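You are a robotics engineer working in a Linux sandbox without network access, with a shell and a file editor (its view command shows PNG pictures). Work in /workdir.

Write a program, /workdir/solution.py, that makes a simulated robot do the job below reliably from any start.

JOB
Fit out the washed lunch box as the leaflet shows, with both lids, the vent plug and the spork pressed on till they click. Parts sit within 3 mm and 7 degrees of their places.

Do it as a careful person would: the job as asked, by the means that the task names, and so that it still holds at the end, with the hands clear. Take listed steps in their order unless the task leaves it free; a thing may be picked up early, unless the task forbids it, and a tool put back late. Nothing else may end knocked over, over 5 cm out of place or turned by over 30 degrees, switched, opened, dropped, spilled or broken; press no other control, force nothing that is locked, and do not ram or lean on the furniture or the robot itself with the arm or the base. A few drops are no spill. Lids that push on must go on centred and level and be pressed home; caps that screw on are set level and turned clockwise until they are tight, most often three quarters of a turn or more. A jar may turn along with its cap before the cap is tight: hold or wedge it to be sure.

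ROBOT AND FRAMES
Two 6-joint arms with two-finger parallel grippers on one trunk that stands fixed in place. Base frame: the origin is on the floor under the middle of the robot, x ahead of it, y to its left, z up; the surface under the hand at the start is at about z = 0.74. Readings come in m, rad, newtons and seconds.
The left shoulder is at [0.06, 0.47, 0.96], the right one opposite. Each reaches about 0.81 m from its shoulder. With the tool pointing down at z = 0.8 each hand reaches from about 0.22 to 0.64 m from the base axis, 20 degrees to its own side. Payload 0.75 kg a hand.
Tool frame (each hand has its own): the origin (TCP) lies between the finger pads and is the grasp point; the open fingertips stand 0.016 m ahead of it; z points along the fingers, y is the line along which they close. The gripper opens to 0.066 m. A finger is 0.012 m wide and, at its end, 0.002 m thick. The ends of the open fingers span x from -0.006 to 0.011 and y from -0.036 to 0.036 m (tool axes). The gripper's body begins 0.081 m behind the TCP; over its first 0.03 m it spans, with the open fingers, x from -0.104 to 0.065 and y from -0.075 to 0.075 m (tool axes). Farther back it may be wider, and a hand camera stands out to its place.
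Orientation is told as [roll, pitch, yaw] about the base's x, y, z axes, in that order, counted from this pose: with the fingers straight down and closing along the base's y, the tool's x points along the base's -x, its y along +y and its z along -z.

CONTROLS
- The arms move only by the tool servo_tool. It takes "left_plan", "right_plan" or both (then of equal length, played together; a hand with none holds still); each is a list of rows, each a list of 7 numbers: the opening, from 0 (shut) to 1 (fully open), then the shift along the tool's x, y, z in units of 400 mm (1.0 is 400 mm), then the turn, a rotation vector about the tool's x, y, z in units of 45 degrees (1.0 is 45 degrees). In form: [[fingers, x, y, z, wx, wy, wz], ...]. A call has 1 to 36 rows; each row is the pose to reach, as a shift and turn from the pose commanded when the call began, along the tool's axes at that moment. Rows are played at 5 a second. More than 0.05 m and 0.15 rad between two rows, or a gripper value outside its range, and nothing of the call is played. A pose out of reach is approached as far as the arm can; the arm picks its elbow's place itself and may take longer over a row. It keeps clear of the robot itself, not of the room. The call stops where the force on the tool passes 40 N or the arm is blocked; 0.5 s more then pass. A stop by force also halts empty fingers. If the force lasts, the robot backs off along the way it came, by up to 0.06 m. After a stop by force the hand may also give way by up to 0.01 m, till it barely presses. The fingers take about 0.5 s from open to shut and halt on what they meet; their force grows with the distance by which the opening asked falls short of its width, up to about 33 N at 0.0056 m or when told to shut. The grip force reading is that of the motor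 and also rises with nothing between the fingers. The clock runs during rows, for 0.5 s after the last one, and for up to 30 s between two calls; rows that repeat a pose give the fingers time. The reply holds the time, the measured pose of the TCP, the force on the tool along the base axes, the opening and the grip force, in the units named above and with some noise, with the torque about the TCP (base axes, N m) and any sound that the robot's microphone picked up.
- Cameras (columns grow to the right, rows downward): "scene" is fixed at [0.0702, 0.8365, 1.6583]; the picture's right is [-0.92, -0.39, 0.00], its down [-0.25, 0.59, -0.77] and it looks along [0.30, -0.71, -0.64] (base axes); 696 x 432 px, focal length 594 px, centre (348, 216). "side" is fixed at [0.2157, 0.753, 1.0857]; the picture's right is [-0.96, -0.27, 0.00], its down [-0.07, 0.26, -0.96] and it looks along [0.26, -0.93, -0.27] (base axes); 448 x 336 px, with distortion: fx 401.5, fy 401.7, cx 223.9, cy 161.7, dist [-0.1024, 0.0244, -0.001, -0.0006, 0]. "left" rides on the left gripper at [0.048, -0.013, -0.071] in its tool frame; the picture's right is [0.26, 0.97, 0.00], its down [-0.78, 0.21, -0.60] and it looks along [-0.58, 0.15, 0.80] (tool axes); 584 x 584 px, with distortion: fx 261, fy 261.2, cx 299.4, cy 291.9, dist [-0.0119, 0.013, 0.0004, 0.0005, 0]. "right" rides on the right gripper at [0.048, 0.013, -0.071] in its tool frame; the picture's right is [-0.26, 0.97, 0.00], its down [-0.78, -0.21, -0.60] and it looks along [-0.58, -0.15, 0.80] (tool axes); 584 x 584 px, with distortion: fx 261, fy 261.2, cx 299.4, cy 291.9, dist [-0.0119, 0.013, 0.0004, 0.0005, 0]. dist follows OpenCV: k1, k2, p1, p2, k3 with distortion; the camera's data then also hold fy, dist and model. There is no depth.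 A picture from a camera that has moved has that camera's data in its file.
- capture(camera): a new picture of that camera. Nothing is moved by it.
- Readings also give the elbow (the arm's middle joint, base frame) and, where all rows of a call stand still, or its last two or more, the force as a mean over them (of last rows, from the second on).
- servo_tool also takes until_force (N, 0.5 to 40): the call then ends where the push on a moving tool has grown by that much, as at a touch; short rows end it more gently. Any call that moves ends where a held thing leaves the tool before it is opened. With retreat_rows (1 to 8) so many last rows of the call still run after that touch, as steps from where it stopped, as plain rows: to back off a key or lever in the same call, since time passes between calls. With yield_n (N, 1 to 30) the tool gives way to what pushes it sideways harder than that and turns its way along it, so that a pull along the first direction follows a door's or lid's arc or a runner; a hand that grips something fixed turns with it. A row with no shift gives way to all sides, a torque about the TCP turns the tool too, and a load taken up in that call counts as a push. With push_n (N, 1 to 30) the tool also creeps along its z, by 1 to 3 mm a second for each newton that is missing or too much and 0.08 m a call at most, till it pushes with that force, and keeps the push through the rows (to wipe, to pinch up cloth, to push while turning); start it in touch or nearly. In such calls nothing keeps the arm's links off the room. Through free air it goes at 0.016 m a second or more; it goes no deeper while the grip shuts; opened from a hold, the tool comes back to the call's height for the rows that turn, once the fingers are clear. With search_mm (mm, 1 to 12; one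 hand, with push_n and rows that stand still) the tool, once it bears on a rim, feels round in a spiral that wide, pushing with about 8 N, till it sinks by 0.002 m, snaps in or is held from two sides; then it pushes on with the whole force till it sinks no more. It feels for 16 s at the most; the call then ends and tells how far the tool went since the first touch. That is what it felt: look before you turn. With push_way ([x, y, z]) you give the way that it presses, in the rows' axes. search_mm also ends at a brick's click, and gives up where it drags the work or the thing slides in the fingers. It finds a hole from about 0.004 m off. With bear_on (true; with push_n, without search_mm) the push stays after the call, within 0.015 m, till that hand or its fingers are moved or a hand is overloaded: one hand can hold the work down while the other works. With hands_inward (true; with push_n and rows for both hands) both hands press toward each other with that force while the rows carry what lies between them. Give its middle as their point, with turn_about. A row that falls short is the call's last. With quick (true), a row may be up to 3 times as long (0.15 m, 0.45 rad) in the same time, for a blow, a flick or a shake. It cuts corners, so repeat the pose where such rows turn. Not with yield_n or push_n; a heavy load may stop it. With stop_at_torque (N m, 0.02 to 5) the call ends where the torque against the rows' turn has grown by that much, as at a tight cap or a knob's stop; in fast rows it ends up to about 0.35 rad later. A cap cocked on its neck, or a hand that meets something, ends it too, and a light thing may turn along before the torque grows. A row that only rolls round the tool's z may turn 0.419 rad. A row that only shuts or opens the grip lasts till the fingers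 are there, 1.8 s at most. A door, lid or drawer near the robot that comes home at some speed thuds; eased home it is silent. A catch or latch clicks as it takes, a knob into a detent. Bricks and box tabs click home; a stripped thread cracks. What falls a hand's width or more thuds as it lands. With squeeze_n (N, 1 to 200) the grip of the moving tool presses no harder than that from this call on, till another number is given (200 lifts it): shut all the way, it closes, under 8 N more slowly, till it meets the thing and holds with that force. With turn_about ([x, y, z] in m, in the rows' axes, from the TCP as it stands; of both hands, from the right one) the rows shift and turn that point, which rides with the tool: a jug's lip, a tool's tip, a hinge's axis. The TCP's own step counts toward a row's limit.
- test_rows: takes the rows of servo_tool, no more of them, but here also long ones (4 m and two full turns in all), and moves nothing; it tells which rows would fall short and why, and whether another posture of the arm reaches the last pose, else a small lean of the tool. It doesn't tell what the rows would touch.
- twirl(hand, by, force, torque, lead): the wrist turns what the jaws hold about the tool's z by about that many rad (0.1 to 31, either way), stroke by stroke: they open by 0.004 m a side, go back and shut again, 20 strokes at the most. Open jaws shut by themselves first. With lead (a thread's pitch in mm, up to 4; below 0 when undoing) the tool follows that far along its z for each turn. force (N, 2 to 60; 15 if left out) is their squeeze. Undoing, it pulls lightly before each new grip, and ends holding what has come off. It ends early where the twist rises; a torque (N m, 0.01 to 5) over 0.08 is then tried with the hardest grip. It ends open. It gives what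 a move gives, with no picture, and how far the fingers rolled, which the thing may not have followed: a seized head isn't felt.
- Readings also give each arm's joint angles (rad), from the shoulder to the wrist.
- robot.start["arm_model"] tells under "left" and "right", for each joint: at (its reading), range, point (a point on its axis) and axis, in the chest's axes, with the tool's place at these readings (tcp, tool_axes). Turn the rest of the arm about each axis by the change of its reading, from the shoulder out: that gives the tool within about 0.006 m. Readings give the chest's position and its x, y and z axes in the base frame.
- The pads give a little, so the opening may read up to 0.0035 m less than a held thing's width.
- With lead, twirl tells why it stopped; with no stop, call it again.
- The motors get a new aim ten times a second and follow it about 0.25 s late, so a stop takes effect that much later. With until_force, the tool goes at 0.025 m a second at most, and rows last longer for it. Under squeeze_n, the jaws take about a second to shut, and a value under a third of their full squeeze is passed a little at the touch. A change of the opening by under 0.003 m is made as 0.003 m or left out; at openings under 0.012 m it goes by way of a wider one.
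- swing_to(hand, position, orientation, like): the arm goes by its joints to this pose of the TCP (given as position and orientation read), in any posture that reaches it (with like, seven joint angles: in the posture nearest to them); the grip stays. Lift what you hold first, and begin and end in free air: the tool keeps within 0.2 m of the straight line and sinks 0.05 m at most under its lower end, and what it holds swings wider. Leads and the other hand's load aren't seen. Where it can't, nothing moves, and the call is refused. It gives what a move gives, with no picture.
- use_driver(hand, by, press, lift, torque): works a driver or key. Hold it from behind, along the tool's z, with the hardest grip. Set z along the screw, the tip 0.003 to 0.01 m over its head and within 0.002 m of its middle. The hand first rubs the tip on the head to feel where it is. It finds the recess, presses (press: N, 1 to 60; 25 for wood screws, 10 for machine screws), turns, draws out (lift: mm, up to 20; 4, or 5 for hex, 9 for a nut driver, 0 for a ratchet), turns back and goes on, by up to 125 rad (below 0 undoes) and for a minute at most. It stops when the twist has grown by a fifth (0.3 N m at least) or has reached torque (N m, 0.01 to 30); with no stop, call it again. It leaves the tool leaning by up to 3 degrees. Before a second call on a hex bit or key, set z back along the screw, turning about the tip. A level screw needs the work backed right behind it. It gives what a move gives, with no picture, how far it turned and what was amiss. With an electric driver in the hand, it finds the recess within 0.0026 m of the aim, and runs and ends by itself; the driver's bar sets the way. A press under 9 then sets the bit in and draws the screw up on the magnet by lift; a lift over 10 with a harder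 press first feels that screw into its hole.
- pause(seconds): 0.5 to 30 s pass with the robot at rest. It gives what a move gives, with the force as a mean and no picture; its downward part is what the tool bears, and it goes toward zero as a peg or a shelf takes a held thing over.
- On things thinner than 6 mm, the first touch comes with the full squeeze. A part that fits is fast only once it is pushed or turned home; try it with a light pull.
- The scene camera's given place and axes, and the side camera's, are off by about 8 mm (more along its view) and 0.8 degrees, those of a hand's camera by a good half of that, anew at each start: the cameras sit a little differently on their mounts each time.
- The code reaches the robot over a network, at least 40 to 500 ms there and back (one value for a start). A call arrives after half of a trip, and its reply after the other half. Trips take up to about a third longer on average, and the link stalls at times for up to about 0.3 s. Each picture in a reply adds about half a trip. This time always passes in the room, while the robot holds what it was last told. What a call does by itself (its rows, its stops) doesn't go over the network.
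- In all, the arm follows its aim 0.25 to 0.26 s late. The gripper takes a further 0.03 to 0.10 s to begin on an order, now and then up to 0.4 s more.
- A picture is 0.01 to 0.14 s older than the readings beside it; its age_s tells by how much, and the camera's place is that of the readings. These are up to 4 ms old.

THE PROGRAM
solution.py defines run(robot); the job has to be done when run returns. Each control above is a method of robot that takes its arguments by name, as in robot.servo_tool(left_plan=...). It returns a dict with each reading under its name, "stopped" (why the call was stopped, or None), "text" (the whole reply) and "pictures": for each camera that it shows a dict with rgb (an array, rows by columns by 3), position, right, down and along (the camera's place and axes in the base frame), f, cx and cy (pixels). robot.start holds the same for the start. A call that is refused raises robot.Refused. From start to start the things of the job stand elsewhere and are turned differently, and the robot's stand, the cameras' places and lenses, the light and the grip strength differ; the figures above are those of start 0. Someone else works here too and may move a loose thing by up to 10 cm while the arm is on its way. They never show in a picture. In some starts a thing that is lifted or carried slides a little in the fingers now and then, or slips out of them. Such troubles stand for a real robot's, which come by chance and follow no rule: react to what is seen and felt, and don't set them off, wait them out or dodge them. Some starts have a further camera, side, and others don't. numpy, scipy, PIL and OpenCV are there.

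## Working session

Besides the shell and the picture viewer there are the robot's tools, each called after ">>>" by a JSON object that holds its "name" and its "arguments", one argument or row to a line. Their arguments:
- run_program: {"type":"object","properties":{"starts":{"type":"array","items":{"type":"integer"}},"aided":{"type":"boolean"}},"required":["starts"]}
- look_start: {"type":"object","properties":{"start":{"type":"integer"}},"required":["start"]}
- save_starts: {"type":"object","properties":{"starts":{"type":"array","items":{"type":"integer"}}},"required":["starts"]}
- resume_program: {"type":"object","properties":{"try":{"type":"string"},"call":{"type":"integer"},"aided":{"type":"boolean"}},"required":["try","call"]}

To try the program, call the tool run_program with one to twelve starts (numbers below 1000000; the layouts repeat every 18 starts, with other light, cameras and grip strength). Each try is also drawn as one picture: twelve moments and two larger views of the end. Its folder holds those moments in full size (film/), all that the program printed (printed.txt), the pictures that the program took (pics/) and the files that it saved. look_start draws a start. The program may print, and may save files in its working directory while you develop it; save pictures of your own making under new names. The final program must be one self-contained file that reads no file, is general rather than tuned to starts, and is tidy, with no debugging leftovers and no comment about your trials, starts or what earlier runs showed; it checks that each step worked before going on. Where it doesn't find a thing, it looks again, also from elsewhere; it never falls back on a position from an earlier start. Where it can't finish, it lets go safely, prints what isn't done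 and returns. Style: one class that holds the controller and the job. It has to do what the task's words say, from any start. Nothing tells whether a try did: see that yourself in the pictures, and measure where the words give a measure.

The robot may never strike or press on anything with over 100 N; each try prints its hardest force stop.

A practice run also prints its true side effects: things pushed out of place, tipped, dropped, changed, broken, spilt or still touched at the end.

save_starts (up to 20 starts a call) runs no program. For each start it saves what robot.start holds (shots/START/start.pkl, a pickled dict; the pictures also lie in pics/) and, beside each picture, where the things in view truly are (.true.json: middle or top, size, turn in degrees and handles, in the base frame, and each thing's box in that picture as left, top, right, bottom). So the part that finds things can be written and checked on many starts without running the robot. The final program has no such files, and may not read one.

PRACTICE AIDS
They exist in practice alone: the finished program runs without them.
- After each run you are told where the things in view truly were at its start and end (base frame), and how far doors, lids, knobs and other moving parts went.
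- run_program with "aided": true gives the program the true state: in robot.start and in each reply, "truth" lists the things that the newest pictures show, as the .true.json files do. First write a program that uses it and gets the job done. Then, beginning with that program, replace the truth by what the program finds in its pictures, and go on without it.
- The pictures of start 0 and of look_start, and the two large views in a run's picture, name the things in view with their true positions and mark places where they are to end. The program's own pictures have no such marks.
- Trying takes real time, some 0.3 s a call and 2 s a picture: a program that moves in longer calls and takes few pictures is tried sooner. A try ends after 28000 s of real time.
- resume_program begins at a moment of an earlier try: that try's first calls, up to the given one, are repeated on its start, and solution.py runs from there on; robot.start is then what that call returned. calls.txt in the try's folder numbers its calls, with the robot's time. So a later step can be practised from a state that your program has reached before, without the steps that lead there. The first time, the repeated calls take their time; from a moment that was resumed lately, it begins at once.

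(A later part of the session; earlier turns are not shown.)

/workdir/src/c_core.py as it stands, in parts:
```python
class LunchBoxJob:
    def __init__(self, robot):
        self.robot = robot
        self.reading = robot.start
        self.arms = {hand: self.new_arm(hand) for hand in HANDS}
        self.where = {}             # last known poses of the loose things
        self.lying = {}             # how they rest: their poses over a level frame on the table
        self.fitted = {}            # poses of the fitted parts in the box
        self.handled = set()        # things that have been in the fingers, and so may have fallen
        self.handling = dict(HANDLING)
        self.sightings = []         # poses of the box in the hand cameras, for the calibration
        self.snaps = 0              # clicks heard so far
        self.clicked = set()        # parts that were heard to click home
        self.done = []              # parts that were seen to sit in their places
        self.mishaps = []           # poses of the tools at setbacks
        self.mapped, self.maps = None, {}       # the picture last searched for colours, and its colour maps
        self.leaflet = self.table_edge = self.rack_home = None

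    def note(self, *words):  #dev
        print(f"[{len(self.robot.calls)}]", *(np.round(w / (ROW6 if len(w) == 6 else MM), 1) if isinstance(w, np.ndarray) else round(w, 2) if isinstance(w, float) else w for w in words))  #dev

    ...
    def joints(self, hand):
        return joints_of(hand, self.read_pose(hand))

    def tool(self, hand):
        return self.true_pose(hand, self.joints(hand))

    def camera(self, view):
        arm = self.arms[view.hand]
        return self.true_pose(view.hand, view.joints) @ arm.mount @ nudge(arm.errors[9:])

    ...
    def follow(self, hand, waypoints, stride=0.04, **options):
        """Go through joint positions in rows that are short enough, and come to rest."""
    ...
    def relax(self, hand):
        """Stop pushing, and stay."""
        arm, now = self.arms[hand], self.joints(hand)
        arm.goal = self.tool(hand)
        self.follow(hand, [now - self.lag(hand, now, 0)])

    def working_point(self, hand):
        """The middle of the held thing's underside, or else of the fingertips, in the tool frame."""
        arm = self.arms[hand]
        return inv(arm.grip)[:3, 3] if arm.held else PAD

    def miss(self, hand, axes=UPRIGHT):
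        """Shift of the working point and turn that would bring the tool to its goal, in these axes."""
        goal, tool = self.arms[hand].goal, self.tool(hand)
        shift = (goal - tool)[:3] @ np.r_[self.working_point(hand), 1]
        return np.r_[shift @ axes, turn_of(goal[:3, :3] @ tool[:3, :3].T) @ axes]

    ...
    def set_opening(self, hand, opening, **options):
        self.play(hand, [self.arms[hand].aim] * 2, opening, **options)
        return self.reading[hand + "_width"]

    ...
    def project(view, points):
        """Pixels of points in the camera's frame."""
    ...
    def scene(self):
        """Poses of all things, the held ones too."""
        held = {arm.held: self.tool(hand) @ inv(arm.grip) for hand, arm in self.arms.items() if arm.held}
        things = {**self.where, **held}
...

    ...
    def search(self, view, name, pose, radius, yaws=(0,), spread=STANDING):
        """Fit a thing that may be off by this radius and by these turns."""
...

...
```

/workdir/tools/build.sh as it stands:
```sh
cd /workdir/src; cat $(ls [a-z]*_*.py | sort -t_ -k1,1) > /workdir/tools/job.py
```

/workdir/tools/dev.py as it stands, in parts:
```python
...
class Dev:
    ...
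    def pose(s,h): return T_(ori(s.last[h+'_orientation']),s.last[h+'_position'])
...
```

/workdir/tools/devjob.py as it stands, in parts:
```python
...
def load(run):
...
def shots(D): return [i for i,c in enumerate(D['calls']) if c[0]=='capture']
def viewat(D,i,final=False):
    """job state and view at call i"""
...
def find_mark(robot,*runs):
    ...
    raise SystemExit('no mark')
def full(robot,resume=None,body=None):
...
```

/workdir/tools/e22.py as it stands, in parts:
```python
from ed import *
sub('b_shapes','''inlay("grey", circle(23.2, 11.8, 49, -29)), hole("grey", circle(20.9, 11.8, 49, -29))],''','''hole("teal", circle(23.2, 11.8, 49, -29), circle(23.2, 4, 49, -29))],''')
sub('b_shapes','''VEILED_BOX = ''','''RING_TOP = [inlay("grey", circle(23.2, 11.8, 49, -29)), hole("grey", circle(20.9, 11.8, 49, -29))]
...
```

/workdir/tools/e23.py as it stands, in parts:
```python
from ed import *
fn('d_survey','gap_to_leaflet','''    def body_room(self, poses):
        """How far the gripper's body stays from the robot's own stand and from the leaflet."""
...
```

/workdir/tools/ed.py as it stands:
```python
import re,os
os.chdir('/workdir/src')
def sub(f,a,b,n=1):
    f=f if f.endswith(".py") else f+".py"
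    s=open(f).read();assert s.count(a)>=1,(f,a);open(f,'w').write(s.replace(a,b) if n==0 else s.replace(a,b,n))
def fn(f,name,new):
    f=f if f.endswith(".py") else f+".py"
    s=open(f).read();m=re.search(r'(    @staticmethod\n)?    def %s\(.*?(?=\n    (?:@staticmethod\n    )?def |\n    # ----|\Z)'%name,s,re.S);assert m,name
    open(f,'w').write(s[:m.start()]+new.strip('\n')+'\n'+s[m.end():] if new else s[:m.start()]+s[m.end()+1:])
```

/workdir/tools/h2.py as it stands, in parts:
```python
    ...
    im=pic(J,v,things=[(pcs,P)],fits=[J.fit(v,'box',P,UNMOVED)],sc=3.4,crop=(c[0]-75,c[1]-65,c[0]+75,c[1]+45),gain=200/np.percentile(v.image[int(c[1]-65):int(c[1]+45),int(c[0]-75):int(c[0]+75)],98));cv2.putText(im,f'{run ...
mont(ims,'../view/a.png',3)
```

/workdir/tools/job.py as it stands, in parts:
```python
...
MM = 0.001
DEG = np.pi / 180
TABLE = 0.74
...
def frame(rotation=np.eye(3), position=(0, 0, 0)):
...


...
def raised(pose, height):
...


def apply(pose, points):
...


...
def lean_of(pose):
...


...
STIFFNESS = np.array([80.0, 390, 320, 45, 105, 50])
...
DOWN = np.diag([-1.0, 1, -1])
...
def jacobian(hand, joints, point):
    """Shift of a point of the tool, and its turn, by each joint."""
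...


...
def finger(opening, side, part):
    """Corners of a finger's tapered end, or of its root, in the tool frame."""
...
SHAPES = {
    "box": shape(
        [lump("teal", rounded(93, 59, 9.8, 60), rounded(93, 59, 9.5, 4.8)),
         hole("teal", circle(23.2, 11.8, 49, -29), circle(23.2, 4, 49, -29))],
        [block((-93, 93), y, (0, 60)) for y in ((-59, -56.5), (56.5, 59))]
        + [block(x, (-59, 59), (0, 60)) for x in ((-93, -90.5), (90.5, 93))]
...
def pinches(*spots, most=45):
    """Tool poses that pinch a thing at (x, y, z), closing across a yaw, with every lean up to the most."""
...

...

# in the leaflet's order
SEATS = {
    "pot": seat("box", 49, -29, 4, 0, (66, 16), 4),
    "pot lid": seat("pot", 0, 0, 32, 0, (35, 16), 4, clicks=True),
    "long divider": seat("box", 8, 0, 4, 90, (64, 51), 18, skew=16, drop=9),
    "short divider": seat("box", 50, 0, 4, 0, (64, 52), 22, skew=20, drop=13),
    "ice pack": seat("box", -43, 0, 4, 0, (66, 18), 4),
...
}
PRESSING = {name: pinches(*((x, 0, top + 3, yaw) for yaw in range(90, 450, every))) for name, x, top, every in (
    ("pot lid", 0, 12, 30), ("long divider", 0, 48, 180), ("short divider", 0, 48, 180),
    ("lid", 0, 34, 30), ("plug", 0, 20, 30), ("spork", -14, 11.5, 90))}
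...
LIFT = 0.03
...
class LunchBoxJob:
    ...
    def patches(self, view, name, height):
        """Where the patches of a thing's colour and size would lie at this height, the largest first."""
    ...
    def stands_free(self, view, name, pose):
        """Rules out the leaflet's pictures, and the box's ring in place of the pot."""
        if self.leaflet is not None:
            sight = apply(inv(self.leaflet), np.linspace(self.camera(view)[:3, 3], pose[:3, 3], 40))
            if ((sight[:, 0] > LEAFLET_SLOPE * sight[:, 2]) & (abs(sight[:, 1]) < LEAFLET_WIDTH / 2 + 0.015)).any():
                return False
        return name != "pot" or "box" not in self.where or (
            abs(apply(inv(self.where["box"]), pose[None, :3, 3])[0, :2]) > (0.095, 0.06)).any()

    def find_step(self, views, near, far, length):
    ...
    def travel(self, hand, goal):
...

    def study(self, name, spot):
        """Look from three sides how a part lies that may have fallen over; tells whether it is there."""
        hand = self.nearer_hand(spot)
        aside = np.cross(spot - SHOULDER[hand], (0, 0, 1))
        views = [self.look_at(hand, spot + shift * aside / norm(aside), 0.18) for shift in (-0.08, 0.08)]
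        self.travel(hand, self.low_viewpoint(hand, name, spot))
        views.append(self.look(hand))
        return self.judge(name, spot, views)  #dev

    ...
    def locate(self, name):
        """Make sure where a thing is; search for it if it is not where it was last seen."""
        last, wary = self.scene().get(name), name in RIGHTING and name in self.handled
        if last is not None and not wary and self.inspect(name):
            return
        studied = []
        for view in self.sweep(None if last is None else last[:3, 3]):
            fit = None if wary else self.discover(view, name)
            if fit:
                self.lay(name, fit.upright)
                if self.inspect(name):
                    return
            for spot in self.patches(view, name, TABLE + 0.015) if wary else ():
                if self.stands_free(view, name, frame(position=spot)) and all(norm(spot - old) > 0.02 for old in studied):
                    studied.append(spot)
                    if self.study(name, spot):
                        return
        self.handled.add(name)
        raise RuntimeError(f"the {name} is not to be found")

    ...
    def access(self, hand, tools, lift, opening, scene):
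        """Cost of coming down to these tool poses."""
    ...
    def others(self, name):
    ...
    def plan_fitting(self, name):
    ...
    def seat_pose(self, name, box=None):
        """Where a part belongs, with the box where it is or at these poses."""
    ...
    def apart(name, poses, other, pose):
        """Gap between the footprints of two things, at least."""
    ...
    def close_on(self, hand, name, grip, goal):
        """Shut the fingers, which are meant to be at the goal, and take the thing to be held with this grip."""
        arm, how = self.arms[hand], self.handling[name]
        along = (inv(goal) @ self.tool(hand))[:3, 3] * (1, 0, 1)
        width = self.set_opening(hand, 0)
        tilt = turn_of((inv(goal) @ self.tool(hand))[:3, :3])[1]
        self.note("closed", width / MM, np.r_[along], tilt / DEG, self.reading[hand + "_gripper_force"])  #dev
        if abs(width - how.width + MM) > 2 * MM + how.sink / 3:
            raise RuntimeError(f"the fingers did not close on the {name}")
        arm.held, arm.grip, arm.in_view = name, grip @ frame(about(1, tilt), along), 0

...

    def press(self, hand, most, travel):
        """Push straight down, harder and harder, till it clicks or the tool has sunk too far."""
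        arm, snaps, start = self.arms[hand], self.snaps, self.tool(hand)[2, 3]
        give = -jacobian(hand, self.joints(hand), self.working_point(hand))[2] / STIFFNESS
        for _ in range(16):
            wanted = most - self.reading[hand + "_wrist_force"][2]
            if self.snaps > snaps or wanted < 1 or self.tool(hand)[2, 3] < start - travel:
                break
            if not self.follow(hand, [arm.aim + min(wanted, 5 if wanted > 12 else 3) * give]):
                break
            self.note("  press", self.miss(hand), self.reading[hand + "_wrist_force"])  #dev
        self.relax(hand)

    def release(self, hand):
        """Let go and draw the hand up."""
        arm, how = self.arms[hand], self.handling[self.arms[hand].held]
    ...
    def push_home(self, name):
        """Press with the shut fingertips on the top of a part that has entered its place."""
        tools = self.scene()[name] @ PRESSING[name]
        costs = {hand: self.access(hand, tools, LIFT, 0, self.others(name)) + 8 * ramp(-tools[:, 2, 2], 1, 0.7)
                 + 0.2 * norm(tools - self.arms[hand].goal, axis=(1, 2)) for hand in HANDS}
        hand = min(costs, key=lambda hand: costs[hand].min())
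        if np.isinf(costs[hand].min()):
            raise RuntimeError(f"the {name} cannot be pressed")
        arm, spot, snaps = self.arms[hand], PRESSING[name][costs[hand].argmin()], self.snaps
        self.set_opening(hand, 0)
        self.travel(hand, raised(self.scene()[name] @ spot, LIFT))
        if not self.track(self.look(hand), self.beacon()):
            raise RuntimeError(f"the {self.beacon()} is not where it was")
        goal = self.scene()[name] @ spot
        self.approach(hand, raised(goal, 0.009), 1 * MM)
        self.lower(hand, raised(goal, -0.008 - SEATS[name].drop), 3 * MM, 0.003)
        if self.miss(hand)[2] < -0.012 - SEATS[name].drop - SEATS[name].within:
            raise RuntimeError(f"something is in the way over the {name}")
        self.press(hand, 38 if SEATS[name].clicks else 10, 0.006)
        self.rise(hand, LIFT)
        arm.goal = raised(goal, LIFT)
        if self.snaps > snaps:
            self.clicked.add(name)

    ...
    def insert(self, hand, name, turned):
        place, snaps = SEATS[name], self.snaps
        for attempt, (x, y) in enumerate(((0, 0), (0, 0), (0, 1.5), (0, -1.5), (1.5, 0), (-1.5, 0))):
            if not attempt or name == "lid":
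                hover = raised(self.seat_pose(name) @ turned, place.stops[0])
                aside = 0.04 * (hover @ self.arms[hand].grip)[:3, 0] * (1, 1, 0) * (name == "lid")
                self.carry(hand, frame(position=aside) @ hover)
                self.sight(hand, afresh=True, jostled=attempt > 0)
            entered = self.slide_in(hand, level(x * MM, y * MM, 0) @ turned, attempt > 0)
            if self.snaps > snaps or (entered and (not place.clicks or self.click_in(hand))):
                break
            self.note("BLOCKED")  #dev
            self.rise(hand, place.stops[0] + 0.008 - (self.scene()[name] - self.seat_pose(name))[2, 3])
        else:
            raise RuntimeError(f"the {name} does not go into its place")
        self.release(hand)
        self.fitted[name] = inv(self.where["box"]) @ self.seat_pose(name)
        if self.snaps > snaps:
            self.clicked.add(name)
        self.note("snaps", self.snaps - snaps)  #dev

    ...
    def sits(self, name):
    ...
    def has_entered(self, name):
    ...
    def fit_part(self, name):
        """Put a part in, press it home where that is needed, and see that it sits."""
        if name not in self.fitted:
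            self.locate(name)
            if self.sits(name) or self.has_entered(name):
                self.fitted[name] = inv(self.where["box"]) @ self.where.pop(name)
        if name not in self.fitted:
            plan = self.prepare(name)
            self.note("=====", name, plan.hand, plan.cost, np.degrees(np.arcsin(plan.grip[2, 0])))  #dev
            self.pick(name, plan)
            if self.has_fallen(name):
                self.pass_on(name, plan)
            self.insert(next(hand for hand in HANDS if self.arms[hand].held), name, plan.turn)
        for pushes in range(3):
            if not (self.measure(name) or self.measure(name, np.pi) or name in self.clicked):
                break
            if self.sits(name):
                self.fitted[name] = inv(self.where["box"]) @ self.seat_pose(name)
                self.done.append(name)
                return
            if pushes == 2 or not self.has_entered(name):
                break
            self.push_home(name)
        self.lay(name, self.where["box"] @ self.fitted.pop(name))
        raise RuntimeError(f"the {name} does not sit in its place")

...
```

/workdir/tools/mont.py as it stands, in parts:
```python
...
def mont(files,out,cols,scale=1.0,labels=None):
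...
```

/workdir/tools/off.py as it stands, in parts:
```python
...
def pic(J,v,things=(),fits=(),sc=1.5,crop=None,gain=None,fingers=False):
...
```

```bash
cd /workdir; awk '/===== plug/{f=1} f' runs/045_start38/full.txt | grep -vE "lowered" | cut -c1-150 | tail -n +8 | head -100
```

```text
[529] closed 18.5 [-0.9 -0.  -1.2] -0.33 33.3
[531] grip plug 36 0.9 [ 0.2  0.2 -0.3 -0.1 -0.  -0. ] 0.1 
[533] grip plug 36 0.9 [ 0.   0.   0.1 -0.   0.  -0. ] -0.09 
[533] track lid 527 0.8 [ 0.2 -0.6  1.3 -0.3  0.   0.1] [0.1 0.  0.1 0.1 0.1 0.1] -0.45 
[534]     down [ 0.8  1.4 -6.   0.3  0.2  0.4] [1.1, -0.2, 1.1]
[535]     down [ 1.1  0.5 -2.3  0.1 -0.   0.1] [-1.1, 0.5, 0.3]
[536]     down [ 0.3 -0.4  0.8 -0.1 -0.1  0. ] [0.2, -0.8, 0.5]
[537] grip plug 37 0.9 [ 0.1  0.   0.1 -0.   0.  -0. ] -0.1 
[537] track lid 522 0.76 [ 0.2  0.  -0.2  0.1 -0.   0. ] [0.1 0.  0.1 0.1 0.1 0. ] -0.43 
[537] line up 30.0 [ 0.1 -0.4  0.7 -0.1 -0.1  0.1]
[538]     down [-0.7  0.6 -6.1  0.1  0.  -0. ] [0.6, -0.7, 1.4]
[539]     down [ 0.3 -1.1 -0.3  0.  -0.1  0.1] [0.3, -1.5, 1.4]
[543] grip plug 37 0.86 [ 0.1 -0.1  0.1  0.   0.1 -0. ] -0.02 
[543] track lid 485 0.72 [ 0.  -0.  -0.   0.1  0.  -0. ] [0.  0.  0.1 0.1 0.  0. ] -0.34 
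[543] line up 14.0 [-0.  -0.1 -0.6  0.  -0.1  0. ]
[544]     down [ -0.6   0.8 -20.6   0.2  -0.   -0.2] [-0.5, 0.4, 1.2]
[545]     down [  0.1  -0.6 -15.6  -0.   -0.2  -0.2] [-2.0, 1.6, 0.6]
[546]     down [  0.4  -1.2 -13.3  -0.3  -0.3  -0.2] [-2.3, 1.7, 1.3]
[547]     down [ -0.6   1.1 -13.2   0.3   0.    0.2] [0.0, 1.4, 3.6]
[548]     down [ -0.8   1.6 -13.1   0.5   0.1   0.2] [-0.9, 0.0, 5.5]
[549] grip plug 35 0.81 [ 0.1 -0.1  0.1 -0.  -0.1  0. ] -0.03 
[549] sunk 5.16 [ 1.8 -0.1  5.1 -0.1 -0.5 -0.2]
[550]   press [ -1.3   2.1 -12.2   0.5   0.2   0.2] [1.2, -1.6, 11.5]
[551]   press [ -1.3   2.2 -12.    0.7   0.3   0.2] [1.5, -1.6, 14.5]
[552]   press [ -1.1   2.1 -11.9   0.6   0.2   0.2] [1.3, -1.5, 14.5]
[553]   press [ -1.1   2.1 -11.8   0.6   0.2   0.2] [1.8, -2.4, 18.2]
[554]   press [ -1.3   1.8 -11.9   0.3   0.6   0.2] [2.7, -5.1, 22.6]
[555]   press [ -1.2   1.8 -11.8   0.3   0.6   0.2] [3.1, -5.0, 24.8]
[556]   press [ -1.1   1.8 -11.4   0.3   0.6   0.2] [4.4, -7.7, 26.9]
[557]   press [ -1.    1.7 -11.    0.3   0.6   0.3] [5.8, -9.0, 30.0]
[558]   press [ -0.9   1.6 -10.8   0.3   0.6   0.3] [5.8, -9.3, 30.1]
[559]   press [ -0.7   1.1 -10.2   0.2   0.6   0.3] [7.2, -10.2, 30.3]
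[560]   press [ 0.3  0.  -8.7  0.   0.4  0.2] [8.1, -10.2, 32.1]
[561]   press [ 2.1 -2.4 -6.6 -0.7 -0.1  0. ] [3.1, -5.7, 30.6]
[562]   press [ 2.2 -2.8 -5.4 -0.7 -0.   0.1] [6.1, -9.7, 33.0]
[563]   press [ 2.9 -3.9 -4.8 -0.9 -0.2  0. ] [2.7, -4.6, 33.6]
[565]   other 28 0.88 [-3.8 -0.1 -5.1  0.  -8.   0. ]
[565] grip plug 0 0.0 [0. 0. 0. 0. 0. 0.] 0.0 SLID
[565] BLOCKED
[568]     down [-0.9  0.3 -8.1  0.1  0.2 -0.2] [0.2, -0.7, 1.0]
[569]     down [-0.  -0.9 -1.  -0.5 -0.1  0.1] [-2.4, 4.2, 0.7]
[570]   other 26 0.87 [ 0.1  0.1 -0.   0.   4.5 -0. ]
[570] grip plug 17 0.52 [ 0.  -0.2  0.1  0.   0.1 -0. ] 0.02 SLID
[570] track lid 542 0.81 [ 1.  -1.7  0.1 -0.1  0.  -0.1] [0.  0.  0.1 0.1 0.1 0. ] -0.41 
[570] line up 30.0 [-1.2 -0.4 -0.9 -4.3 -2.3 -0.1]
[572]     down [ 1.4  0.2 -1.2 -0.1 -0.2  0.3] [-2.1, 3.1, 0.2]
[573] grip plug 25 0.86 [ 0.1  0.   0.   0.   0.2 -0. ] 0.03 
[573] track lid 531 0.75 [ 0.3 -0.1 -0.1  0.2 -0.  -0.1] [0.1 0.  0.1 0.1 0.1 0.1] -0.42 
[573] line up 30.0 [ 1.1  0.3 -1.2 -0.3 -0.2  0.2]
[574]     down [ 0.3  0.9 -7.8 -0.2 -0.2  0.1] [0.1, 0.1, 1.6]
[575]     down [-1.2  0.2 -4.4 -0.2 -0.  -0.1] [-0.2, -0.4, 1.2]
[576]     down [-0.6 -0.6 -1.4 -0.3 -0.2 -0.1] [0.5, -0.6, 1.6]
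[579]     down [-0.6 -0.6  0.1 -0.4 -0.3 -0.1] [-2.0, 2.9, 0.9]
[583] grip plug 25 0.86 [ 0.1 -0.1 -0.   0.   0.1 -0. ] 0.17 
[583] track lid 462 0.7 [-0.1 -0.2  0.  -0.1  0.1  0.1] [0.  0.  0.1 0.1 0.  0. ] -0.44 
[583] line up 14.0 [-0.   1.1 -0.2 -0.2 -0.1 -0.1]
[586]     down [  0.4   0.7 -21.6  -0.2  -0.2  -0. ] [0.2, 0.7, 1.2]
[587]     down [  0.7   0.3 -18.   -0.2  -0.2   0. ] [-1.2, 0.6, 0.9]
[588]     down [  0.1  -0.1 -14.4  -0.2  -0.2  -0. ] [0.7, -1.1, 0.8]
[589]     down [  0.7   1.  -12.9  -0.1  -0.2   0. ] [-0.1, 1.1, 5.1]
[590]     down [  0.4   1.6 -12.4   0.2  -0.    0.2] [-0.8, 0.3, 6.0]
[591]   other 23 0.82 [ 0.2 -0.1 -0.4 -0.   3.   0. ]
[591] grip plug 23 0.77 [ 0.1  0.   0.  -0.   0.   0. ] 0.12 
[591] sunk 4.42 [ 1.2 -1.1  4.4 -0.1 -0.1 -0.2]
[592]   press [  0.4   1.7 -11.9   0.2  -0.1   0.3] [-0.2, -0.9, 8.3]
[593]   press [  0.2   2.  -11.5   0.2   0.1   0.2] [1.8, -3.8, 13.8]
[594]   press [  0.3   1.7 -10.8   0.1  -0.1   0.3] [2.1, -4.0, 16.3]
[595]   press [  0.4   1.7 -10.7   0.1  -0.1   0.3] [2.2, -4.0, 19.5]
[596]   press [  0.4   1.6 -10.6   0.1  -0.1   0.3] [1.1, -3.2, 21.5]
[597]   press [  0.5   1.4 -10.5  -0.   -0.2   0.3] [2.2, -4.8, 24.1]
[598]   press [  0.6   1.3 -10.4  -0.   -0.2   0.3] [2.9, -5.0, 27.9]
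[599]   press [  0.6   1.5 -10.4  -0.2   0.2   0.2] [5.0, -6.9, 30.8]
[600]   press [  0.7   1.5 -10.2  -0.2   0.2   0.2] [5.0, -7.7, 31.8]
[601]   press [ 0.8  1.3 -9.9 -0.2  0.2  0.3] [4.7, -7.0, 33.4]
[603]   other 31 0.94 [-1.   0.2  2.  -0.  -0.6 -0. ]
[603] grip plug 23 0.74 [-0.3  0.  -0.1 -0.1 -0.1  0. ] 0.12 
[606] snaps 0
[608] track lid 456 0.77 [ 0.7  0.   0.3  0.1 -0.1 -0.4] [0.1 0.1 0.2 0.1 0.1 0.1] -0.22 
[608] measure plug 42 0.95 42 0.95 [-0.5  1.1  0.1 -0.   0.   0.2] [0.1 0.2 0.5 0.2 0.2 1.9]
[612] track lid 357 0.82 [-0.5  0.2 -0.8  0.1  0.  -0.1] [0.1 0.1 0.1 0.1 0.2 0.1] -0.11 wide
[613]     down [ 0.7 -0.7 -6.9 -0.2 -0.1 -0.1] [0.3, 0.2, 0.8]
[614]     down [ 0.2 -0.3 -3.7 -0.2 -0.1 -0.1] [0.7, -0.4, 1.2]
[615]     down [-0.7 -0.  -1.3 -0.1 -0.1  0. ] [0.3, 1.6, 1.3]
[616]     down [ -0.3   0.4 -15.1  -0.1  -0.1  -0. ] [0.0, -0.5, 2.4]
[617]     down [ -0.5   0.5 -12.9  -0.1  -0.1  -0. ] [-1.2, -1.3, 6.1]
[618]     down [ -1.    0.  -12.9  -0.2  -0.    0. ] [-2.1, -2.6, 9.7]
[619]     down [ -1.9  -0.9 -12.6  -0.5   0.3  -0.1] [-2.1, -1.3, 10.9]
[620]   press [ -2.   -1.  -12.7  -0.5   0.6  -0.1] [-1.2, -0.2, 14.3]
[621]   press [ -1.9  -0.4 -12.3  -0.5   0.3   0.1] [-0.4, -1.8, 16.0]
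[622]   press [-1.8  3.6 -9.8  0.2  0.1  0.3] [-1.7, -3.7, 22.4]
[623]   press [-1.7  3.5 -9.7  0.1  0.   0.3] [-0.8, -3.4, 20.3]
[624]   press [-1.8  3.4 -9.6  0.1  0.   0.3] [0.3, 0.3, 27.5]
[625]   press [-1.9  3.3 -9.6 -0.1 -0.1  0.4] [0.3, -1.1, 30.4]
[626]   press [-1.8  3.3 -9.6 -0.1 -0.1  0.4] [-1.9, -3.9, 29.1]
[627]   press [-1.8  3.3 -9.5 -0.1 -0.1  0.4] [-1.4, -2.7, 33.0]
[628]   press [-1.8  3.3 -9.5 -0.1 -0.3  0.3] [0.5, -2.5, 35.4]
[629] STOPPED stopped in row 2 (right hand): the force on the tool passed its limit at 43 N (the readings are from after the stop); the commanded pose
[634] track lid 386 0.73 [-3.  -5.6 -0.6  0.2  0.1  0. ] [0.1 0.1 0.2 0.2 0.2 0.1] -0.15 wide
[634] measure plug 23 0.61 26 0.68 [ 1.5  3.9  0.  -0.   0.   1.3] [0.2 0.1 0.5 0.2 0.2 5.2]
Setback: the plug does not sit in its place
```

```bash
cd /workdir/tools; grep -E "===== plug" ../runs/045_start38/full.txt; awk '/plug does not sit/{f=1} f' ../runs/045_start38/full.txt | cut -c1-260 | head; cat > crop.py <<'E'
"""crop.py RUN thing size scale calls...: zoomed raw pictures round a thing"""
from devjob import *
D=load(sys.argv[1]);n=sys.argv[2].replace('_',' ');s=int(sys.argv[3]);sc=float(sys.argv[4]);ims=[]
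for a in sys.argv[5:]:
    i=min(k+1 for k in shots(D) if k+1>=int(a));J,v,tr=viewat(D,i-1);P=J.scene()[n]
    c=np.clip(J.project(v,apply(inv(J.camera(v))@P,SHAPES[n].pieces[0].points.mean(0)[None]))[0],s,584-s).astype(int)
    im=pic(J,v,sc=sc,crop=(c[0]-s,c[1]-s,c[0]+s,c[1]+s));cv2.putText(im,str(i),(4,20),0,.7,(0,255,255),2);ims.append(im)
mont(ims,'../view/a.png',4)
E
python crop.py 045_start38 plug 90 2.4 549 565 591 603 608 612 634 645
```

```text
[514] ===== plug left 1.57 -20.0
Setback: the plug does not sit in its place
[638] track lid 413 0.76 [ 0.1 -0.1 -0.1 -0.1  0.   0.1] [0.1 0.1 0.2 0.2 0.2 0.1] -0.17 
Setback: the plug is not to be found
Given up, the plug is not to be found. Not done: plug, spork
```

View /workdir/view/a.png

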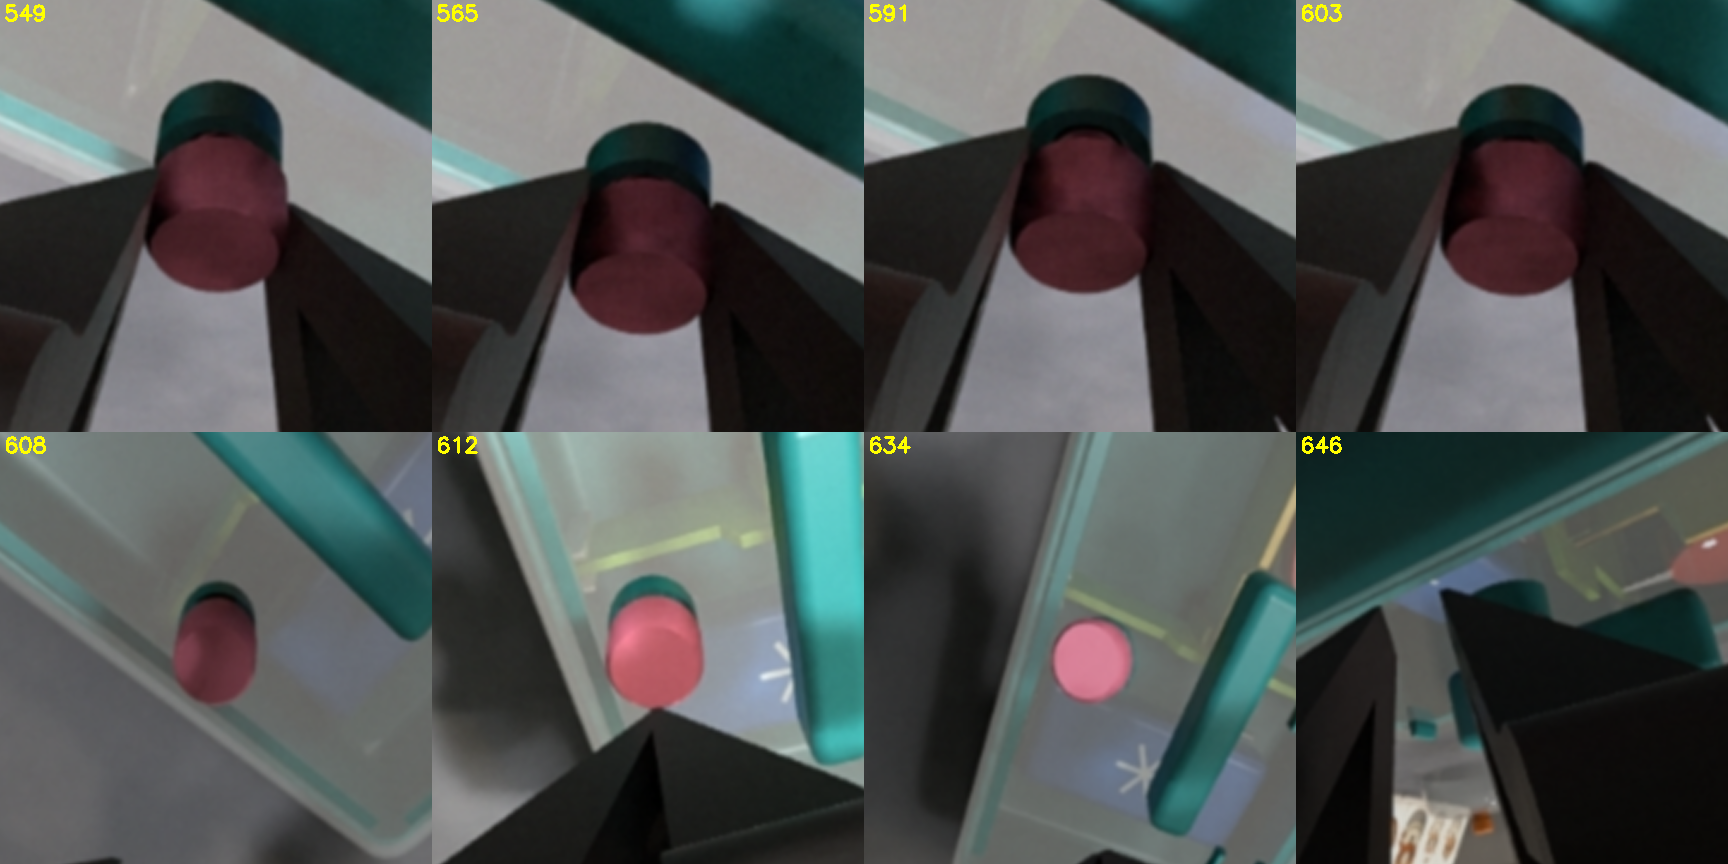

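```bash
cd /workdir; cat > tools/k1.py <<'E'
import re,glob,sys
for r in sys.argv[1:]:
  for f in sorted(glob.glob(f'/workdir/runs/{r}*/full.txt')):
    out=[];part=None;last=None;prev=None
    for l in open(f):
        m=re.search(r'===== (pot lid|lid|plug|spork) ',l)
        if m: part=m.group(1);last=None;lean=l.split()[-1]
        m=re.search(r'(press|down) \[(.*?)\] \[(.*?)\]',l)
        if m: last=[float(x) for x in m.group(3).split(',')]
        if 'heard' in l and 'snap' in l and last: out.append('%s %.0f(lat %.0f,lean %s)'%(part,last[2],(last[0]**2+last[1]**2)**.5,lean[:-2]))
    print(f.split('/')[-2],'; '.join(out))
E
python tools/k1.py 034 043 045
```

```text
034_start10 pot lid 22(lat 0,lean 0); lid 20(lat 4,lean -10); plug 19(lat 1,lean -5); spork 22(lat 2,lean 15)
034_start11 pot lid 16(lat 5,lean 0); lid 17(lat 3,lean -5); plug 26(lat 4,lean 0); spork 19(lat 2,lean 5)
034_start15 pot lid 16(lat 2,lean 0); lid 24(lat 1,lean 0); plug 19(lat 3,lean -30); spork 23(lat 2,lean -10)
034_start17 pot lid 9(lat 2,lean 0); lid 6(lat 1,lean -15); plug 25(lat 1,lean 0); spork 24(lat 4,lean 15)
034_start4 pot lid 19(lat 3,lean -5); lid 18(lat 3,lean -15); plug 14(lat 1,lean 10); spork 18(lat 2,lean -5)
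034_start6 pot lid 14(lat 1,lean -10); lid 14(lat 4,lean -5); plug 25(lat 4,lean -10); spork 19(lat 2,lean 0)
043_start21 pot lid 24(lat 2,lean -10); lid 17(lat 6,lean -10)
043_start22 pot lid 12(lat 3,lean -5); lid 9(lat 4,lean -15); plug 22(lat 3,lean -5); spork 16(lat 1,lean -5)
043_start23 pot lid 26(lat 2,lean -10); lid 21(lat 1,lean 15); plug 16(lat 3,lean 0); spork 25(lat 2,lean 0)
043_start24 pot lid 21(lat 2,lean 0); lid 9(lat 3,lean 0); plug 19(lat 6,lean 0); spork 23(lat 2,lean 0)
043_start25 pot lid 13(lat 1,lean -10); lid 21(lat 1,lean 0); plug 13(lat 2,lean -15); spork 13(lat 2,lean -10)
043_start26 pot lid 25(lat 1,lean 0); lid 15(lat 5,lean -10); plug 24(lat 3,lean -10); spork 15(lat 0,lean -20)
045_start27 pot lid 16(lat 1,lean 0); lid 17(lat 2,lean 0); plug 18(lat 6,lean 0); spork 15(lat 2,lean 0)
045_start28 pot lid 10(lat 1,lean 0); lid 16(lat 2,lean -10); plug 13(lat 2,lean -5); spork 21(lat 1,lean -15)
045_start29 pot lid 6(lat 3,lean 0); lid 14(lat 2,lean -5); plug 10(lat 0,lean -10); spork 18(lat 2,lean -5)
045_start30 pot lid 14(lat 6,lean 0); lid 23(lat 1,lean -10); plug 19(lat 1,lean -10); spork 21(lat 1,lean -5)
045_start31 pot lid 24(lat 0,lean 0); lid 22(lat 4,lean -10); plug 11(lat 1,lean 0); spork 23(lat 6,lean -5)
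045_start32 pot lid 24(lat 1,lean 0); lid 25(lat 4,lean -5); plug 23(lat 1,lean 0); spork 22(lat 1,lean 5)
045_start33 pot lid 9(lat 2,lean 0); lid 20(lat 0,lean 5); plug 27(lat 3,lean -30); spork 20(lat 6,lean -20)
045_start34 pot lid 4(lat 0,lean 0); lid 27(lat 4,lean -5); plug 12(lat 3,lean -5); spork 19(lat 2,lean -10)
045_start35 pot lid 12(lat 1,lean 0); lid 19(lat 2,lean -10); plug 14(lat 2,lean -5); spork 18(lat 2,lean 10)
045_start36 pot lid 10(lat 3,lean 0); lid 25(lat 1,lean -5); plug 10(lat 1,lean -5); spork 10(lat 2,lean 5)
045_start37 pot lid 15(lat 2,lean 0); lid 16(lat 1,lean 0); plug 18(lat 1,lean -5); spork 16(lat 0,lean -5)
045_start38 pot lid 17(lat 4,lean 0); lid 19(lat 2,lean -10)
```

```bash
cd /workdir/tools; cat > e24.py <<'E'
from ed import *
fn('f_hand','press','''    def press(self, hand, most, travel):
        """Push down, harder and harder and yielding to the sides, till it clicks or the tool has sunk too far."""
        arm, snaps, start = self.arms[hand], self.snaps, self.tool(hand)[2, 3]
        give = jacobian(hand, self.joints(hand), self.working_point(hand))[:3] / STIFFNESS
        for _ in range(20):
            *sideways, upward = self.reading[hand + "_wrist_force"]
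            wanted = most - upward
            if self.snaps > snaps or wanted < 1 or self.tool(hand)[2, 3] < start - travel:
                break
            push = np.r_[0.6 * np.array(sideways), -min(wanted, 5 if wanted > 14 else 2.5)]
            if not self.follow(hand, [arm.aim + push @ give]):
                break
            self.note("  press", self.miss(hand), self.reading[hand + "_wrist_force"])  #dev
        self.relax(hand)
''')
sub('b_shapes','''PRESSING = {name: pinches(*((x, 0, top + 3, yaw) for yaw in range(90, 450, every))) for name, x, top, every in (''','''PRESSING = {name: presses(x, top, every) for name, x, top, every in (''')
sub('b_shapes','''# in the leaflet's order
''','''def presses(x, top, every):
    """Tool poses, every so many degrees round, whose fingertips first touch a part's top at x."""
    tools = pinches(*((x, 0, top + 3, yaw) for yaw in range(90, 450, every)))
    return tools @ frame(position=np.outer(np.sign(tools[:, 2, 0].round(3)), (5 * MM, 0, 0)))


# in the leaflet's order
''')
sub('f_hand','''"""Press with the shut fingertips on the top of a part that has entered its place."""
        tools = self.scene()[name] @ PRESSING[name]
        costs = {hand: self.access(hand, tools, LIFT, 0, self.others(name))''','''"""Press with the fingertips on the top of a part that has entered its place; a round one is
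        kept level by holding them apart."""
        tools, opening = self.scene()[name] @ PRESSING[name], 0 if SHAPES[name].symmetry else 0.4 * SHAPES[name].size[0]
        costs = {hand: self.access(hand, tools, LIFT, opening, self.others(name))''')
sub('f_hand','''        self.set_opening(hand, 0)
        self.travel(hand, raised(self.scene()[name] @ spot, LIFT))''','''        self.pushes[name] += 1
        self.set_opening(hand, opening)
        self.travel(hand, raised(self.scene()[name] @ spot, LIFT))''')
sub('f_hand','''        self.fitted[name] = inv(self.where["box"]) @ self.seat_pose(name)
        if self.snaps > snaps:''','''        self.fitted[name], self.pushes[name] = inv(self.where["box"]) @ self.seat_pose(name), 0
        if self.snaps > snaps:''')
sub('c_core','''        self.clicked = set() ''','''        self.pushes = dict.fromkeys(SEATS, 0)       # how often each part was pressed since it was put in
        self.clicked = set() ''')
sub('g_job','''            if self.sits(name) or self.has_entered(name):''','''            if self.sits(name) or self.has_entered(name) and not (self.pushes[name] > 2 and self.plan_fitting(name)):''')
sub('g_job','''"""Put a part in, press it home where that is needed, and see that it sits."""''','''"""Put a part in, press it home where that is needed, and see that it sits. One that does not
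        yield to pressing is taken out and put in anew."""''')
sub('d_survey','''            for spot in self.patches(view, name, TABLE + 0.015) if wary else ():
                if self.stands_free(view, name, frame(position=spot)) and all(norm(spot - old) > 0.02 for old in studied):
''','''            for spot in self.likely_spots(view, name) if wary else ():
                if all(norm(spot - old) > 0.02 for old in studied):
''')
sub('d_survey','''    def study(self, name, spot):''','''    def likely_spots(self, view, name):
        """Where a part may lie that shows in a picture: on top of the box, or on the table."""
        high = [spot for spot in self.patches(view, name, TABLE + 0.068) if self.over_box(spot)]
        return [spot for spot in (*high, *self.patches(view, name, TABLE + 0.015))
                if self.stands_free(view, name, frame(position=spot))]

    def study(self, name, spot):''')
sub('d_survey','''        return name != "pot" or "box" not in self.where or (
            abs(apply(inv(self.where["box"]), pose[None, :3, 3])[0, :2]) > (0.095, 0.06)).any()
''','''        return name != "pot" or not self.over_box(pose[:3, 3])

    def over_box(self, spot):
        return "box" in self.where and (abs(apply(inv(self.where["box"]), spot[None])[0, :2]) < (0.095, 0.06)).all()
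''')
E
python e24.py; sh build.sh; python - <<'E'
from off import *
T=PRESSING['plug']
for t in T[:19:3]:
    tip=apply(t,finger(0,1,'end')[:4]);print(round(lean_of(t@frame(DOWN))/DEG),tip[tip[:,2].argmin()]/MM)
E
grep MARK ../runs/045_start38/full.txt | tail -2; cat > ../solution.py <<'E'
import sys; sys.path.insert(0,'/workdir/tools')
from devjob import *
def run(robot): full(robot,find_mark(robot,'045'))
E
cp ../solution.py stub_res.py
```

```text
45 [-0.   -2.12 20.88]
30 [-0.  -1.5 20.4]
15 [-0.   -0.78 20.1 ]
0 [ 0.  5. 20.]
15 [ 0.    0.87 20.13]
30 [ 0.    1.59 20.45]
45 [ 0.    2.19 20.95]
MARK ice pack 466
MARK lid 511
```

```bash
cd /workdir/tools; cat > e25.py <<'E'
from ed import *
sub('b_shapes','''    tools = pinches(*((x, 0, top + 3, yaw) for yaw in range(90, 450, every)))
    return tools @ frame(position=np.outer(np.sign(tools[:, 2, 0].round(3)), (5 * MM, 0, 0)))''','''    tools = pinches(*((x, 0, top, yaw) for yaw in range(90, 450, every)))
    return tools @ frame(position=np.outer(np.sign(tools[:, 2, 0].round(3)), (5 * MM, 0, 0)) - (0, 0, 3 * MM))''')
E
python e25.py; sh build.sh; python - <<'E'
from off import *
T=PRESSING['plug']
for t in T[:19:3]:
    tip=apply(t,finger(0,1,'end')[:4]);print(round(lean_of(t@frame(DOWN))/DEG),tip[tip[:,2].argmin()]/MM)
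E
```

```text
45 [ 0.  0. 20.]
30 [ 0.  0. 20.]
15 [-0. -0. 20.]
0 [ 0.  5. 20.]
15 [ 0.    0.1  20.03]
30 [ 0.    0.09 20.05]
45 [ 0.    0.07 20.07]
```

>>> {"name": "resume_program", "arguments": {
  "try": "045_start38",
  "call": 511,
  "aided": true
}}

```text
start 38: the program ran to its end; ended at 814 s after 106 calls; force stops 0; side effects: none; picture: runs/046_start38/film.png
truly, at the start (base frame, m): lunch box middle [0.607, -0.107, 0.77], turned -121.0 degrees; dressing pot middle [0.376, -0.021, 0.76], turned -137.0 degrees; long divider middle [0.631, 0.086, 0.774], turned -87.0 degrees; short divider middle [0.59, 0.083, 0.774], turned -87.0 degrees; ice pack middle [0.574, 0.249, 0.751], turned -72.0 degrees; dressing pot lid middle [0.398, -0.105, 0.746], turned -46.0 degrees; lunch box lid middle [0.582, -0.369, 0.757], turned -178.0 degrees; vent plug middle [0.406, 0.086, 0.75], turned 156.0 degrees; spork middle [0.427, -0.27, 0.757], turned -71.0 degrees; juice jug middle [0.42, 0.556, 0.774], turned -90.0 degrees; juicer motor base middle [0.53, 0.775, 0.779], turned -90.0 degrees; spork rest middle [0.425, -0.266, 0.746], turned -71.0 degrees; dust cover middle [0.595, 0.575, 0.778], turned -90.0 degrees; drive spindle middle [0.415, 0.93, 0.788], turned -90.0 degrees; spindle holder middle [0.415, 0.93, 0.75], turned -90.0 degrees
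truly, at the end (base frame, m): lunch box middle [0.416, -0.01, 0.77], turned -166.0 degrees; dressing pot middle [0.361, 0.006, 0.764], turned -149.0 degrees; long divider middle [0.405, -0.012, 0.768], turned -75.0 degrees; short divider middle [0.368, -0.023, 0.768], turned 15.0 degrees; ice pack middle [0.456, 0.0, 0.755], turned -165.0 degrees; lunch box lid middle [0.416, -0.01, 0.811], turned -166.0 degrees; vent plug middle [0.425, -0.045, 0.814], turned 140.0 degrees; spork middle [0.407, 0.025, 0.81], turned -165.0 degrees; juice jug middle [0.42, 0.556, 0.774], turned -90.0 degrees; dust cover middle [0.595, 0.575, 0.778], turned -90.0 degrees; spork rest middle [0.425, -0.266, 0.746], turned -71.0 degrees; juicer motor base middle [0.53, 0.775, 0.779], turned -90.0 degrees
The lunch box is fitted out.
```

```bash
cd /workdir; ls; ls runs | tail -20; wc -l src/*.py tools/job.py; cat solution.py | head -30
```

```text
pics
runs
shots
solution.py
src
src_ctx10
src_ctx8
src_ctx9
start0
tools
view
043_start21
043_start22
043_start23
043_start24
043_start25
043_start26
044_start3
045_start27
045_start28
045_start29
045_start30
045_start31
045_start32
045_start33
045_start34
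045_start35
045_start36
045_start37
045_start38
046_start38
   227 src/a_head.py
    33 src/b2_const.py
   123 src/b_shapes.py
   506 src/c_core.py
   312 src/d_survey.py
   317 src/e_plan.py
   417 src/f_hand.py
   146 src/g_job.py
  2081 tools/job.py
  4162 total
import sys; sys.path.insert(0,'/workdir/tools')
from devjob import *
def run(robot): full(robot,find_mark(robot,'045'))
```

```bash
cd /workdir; cat tools/lf.sh; W=150 sh tools/lf.sh 046_start38 | tail -70
```

```text
for r in "$@"; do echo "#### $r"; grep -E "MARK|measure|Setback|SLID|BLOCKED|TRUE|=====|sunk|closed|STOPPED|heard|tow |Given|Trace|Error" /workdir/runs/$r/full.txt | cut -c1-${W:-150}; done
#### 046_start38
MARK survey 512
MARK arrange 513
TRUE pot [ 49.  -29.7   4. ] 16 tilt 0 [0.744, 0.784]
MARK pot 514
TRUE pot lid [ 49.  -29.7  36. ] 178 tilt 0 [0.776, 0.788]
MARK pot lid 515
TRUE long divider [11.1 -0.9  4. ] 90 tilt 0 [0.744, 0.792]
MARK long divider 516
TRUE short divider [49.7  0.1  4. ] 180 tilt 0 [0.744, 0.792]
MARK short divider 517
TRUE ice pack [-42.2   1.    4. ] 0 tilt 0 [0.744, 0.766]
MARK ice pack 518
TRUE lid [-0.  0. 54.] -1 tilt 0 [0.794, 0.828]
MARK lid 519
[522] ===== plug left 1.57 -20.0
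[534] closed 18.5 [ 0.5  0.  -1. ] -0.01 33.4
[551] sunk 5.13 [ 1.3  0.1  5.1 -0.1 -0.1  0.1]
[559] heard: snap
[565] measure plug 42 0.95 42 0.95 [ 0.3 -0.5 -0.2  0.   0.  -0.1] [0.1 0.2 0.5 0.2 0.2 1.9]
TRUE plug [-0.3 36.1 10. ] -54 tilt 0 [0.804, 0.824]
MARK plug 566
[569] ===== spork right 3.34 20.0
[582] closed 11.9 [-0.2  0.   0. ] 0.14 32.9
[603] sunk 2.07 [-0.6 -0.5  1.7 -0.1  0.3 -0. ]
[606] heard: snap
[612] measure spork 159 0.9 159 0.9 [ 0.4 -0.3  0.6 -0.  -0.1  0.6] [0.1 0.1 0.4 0.2 0.2 0.1]
TRUE spork [  0.3 -36.1  10. ] 1 tilt 0 [0.804, 0.815]
MARK spork 613
```

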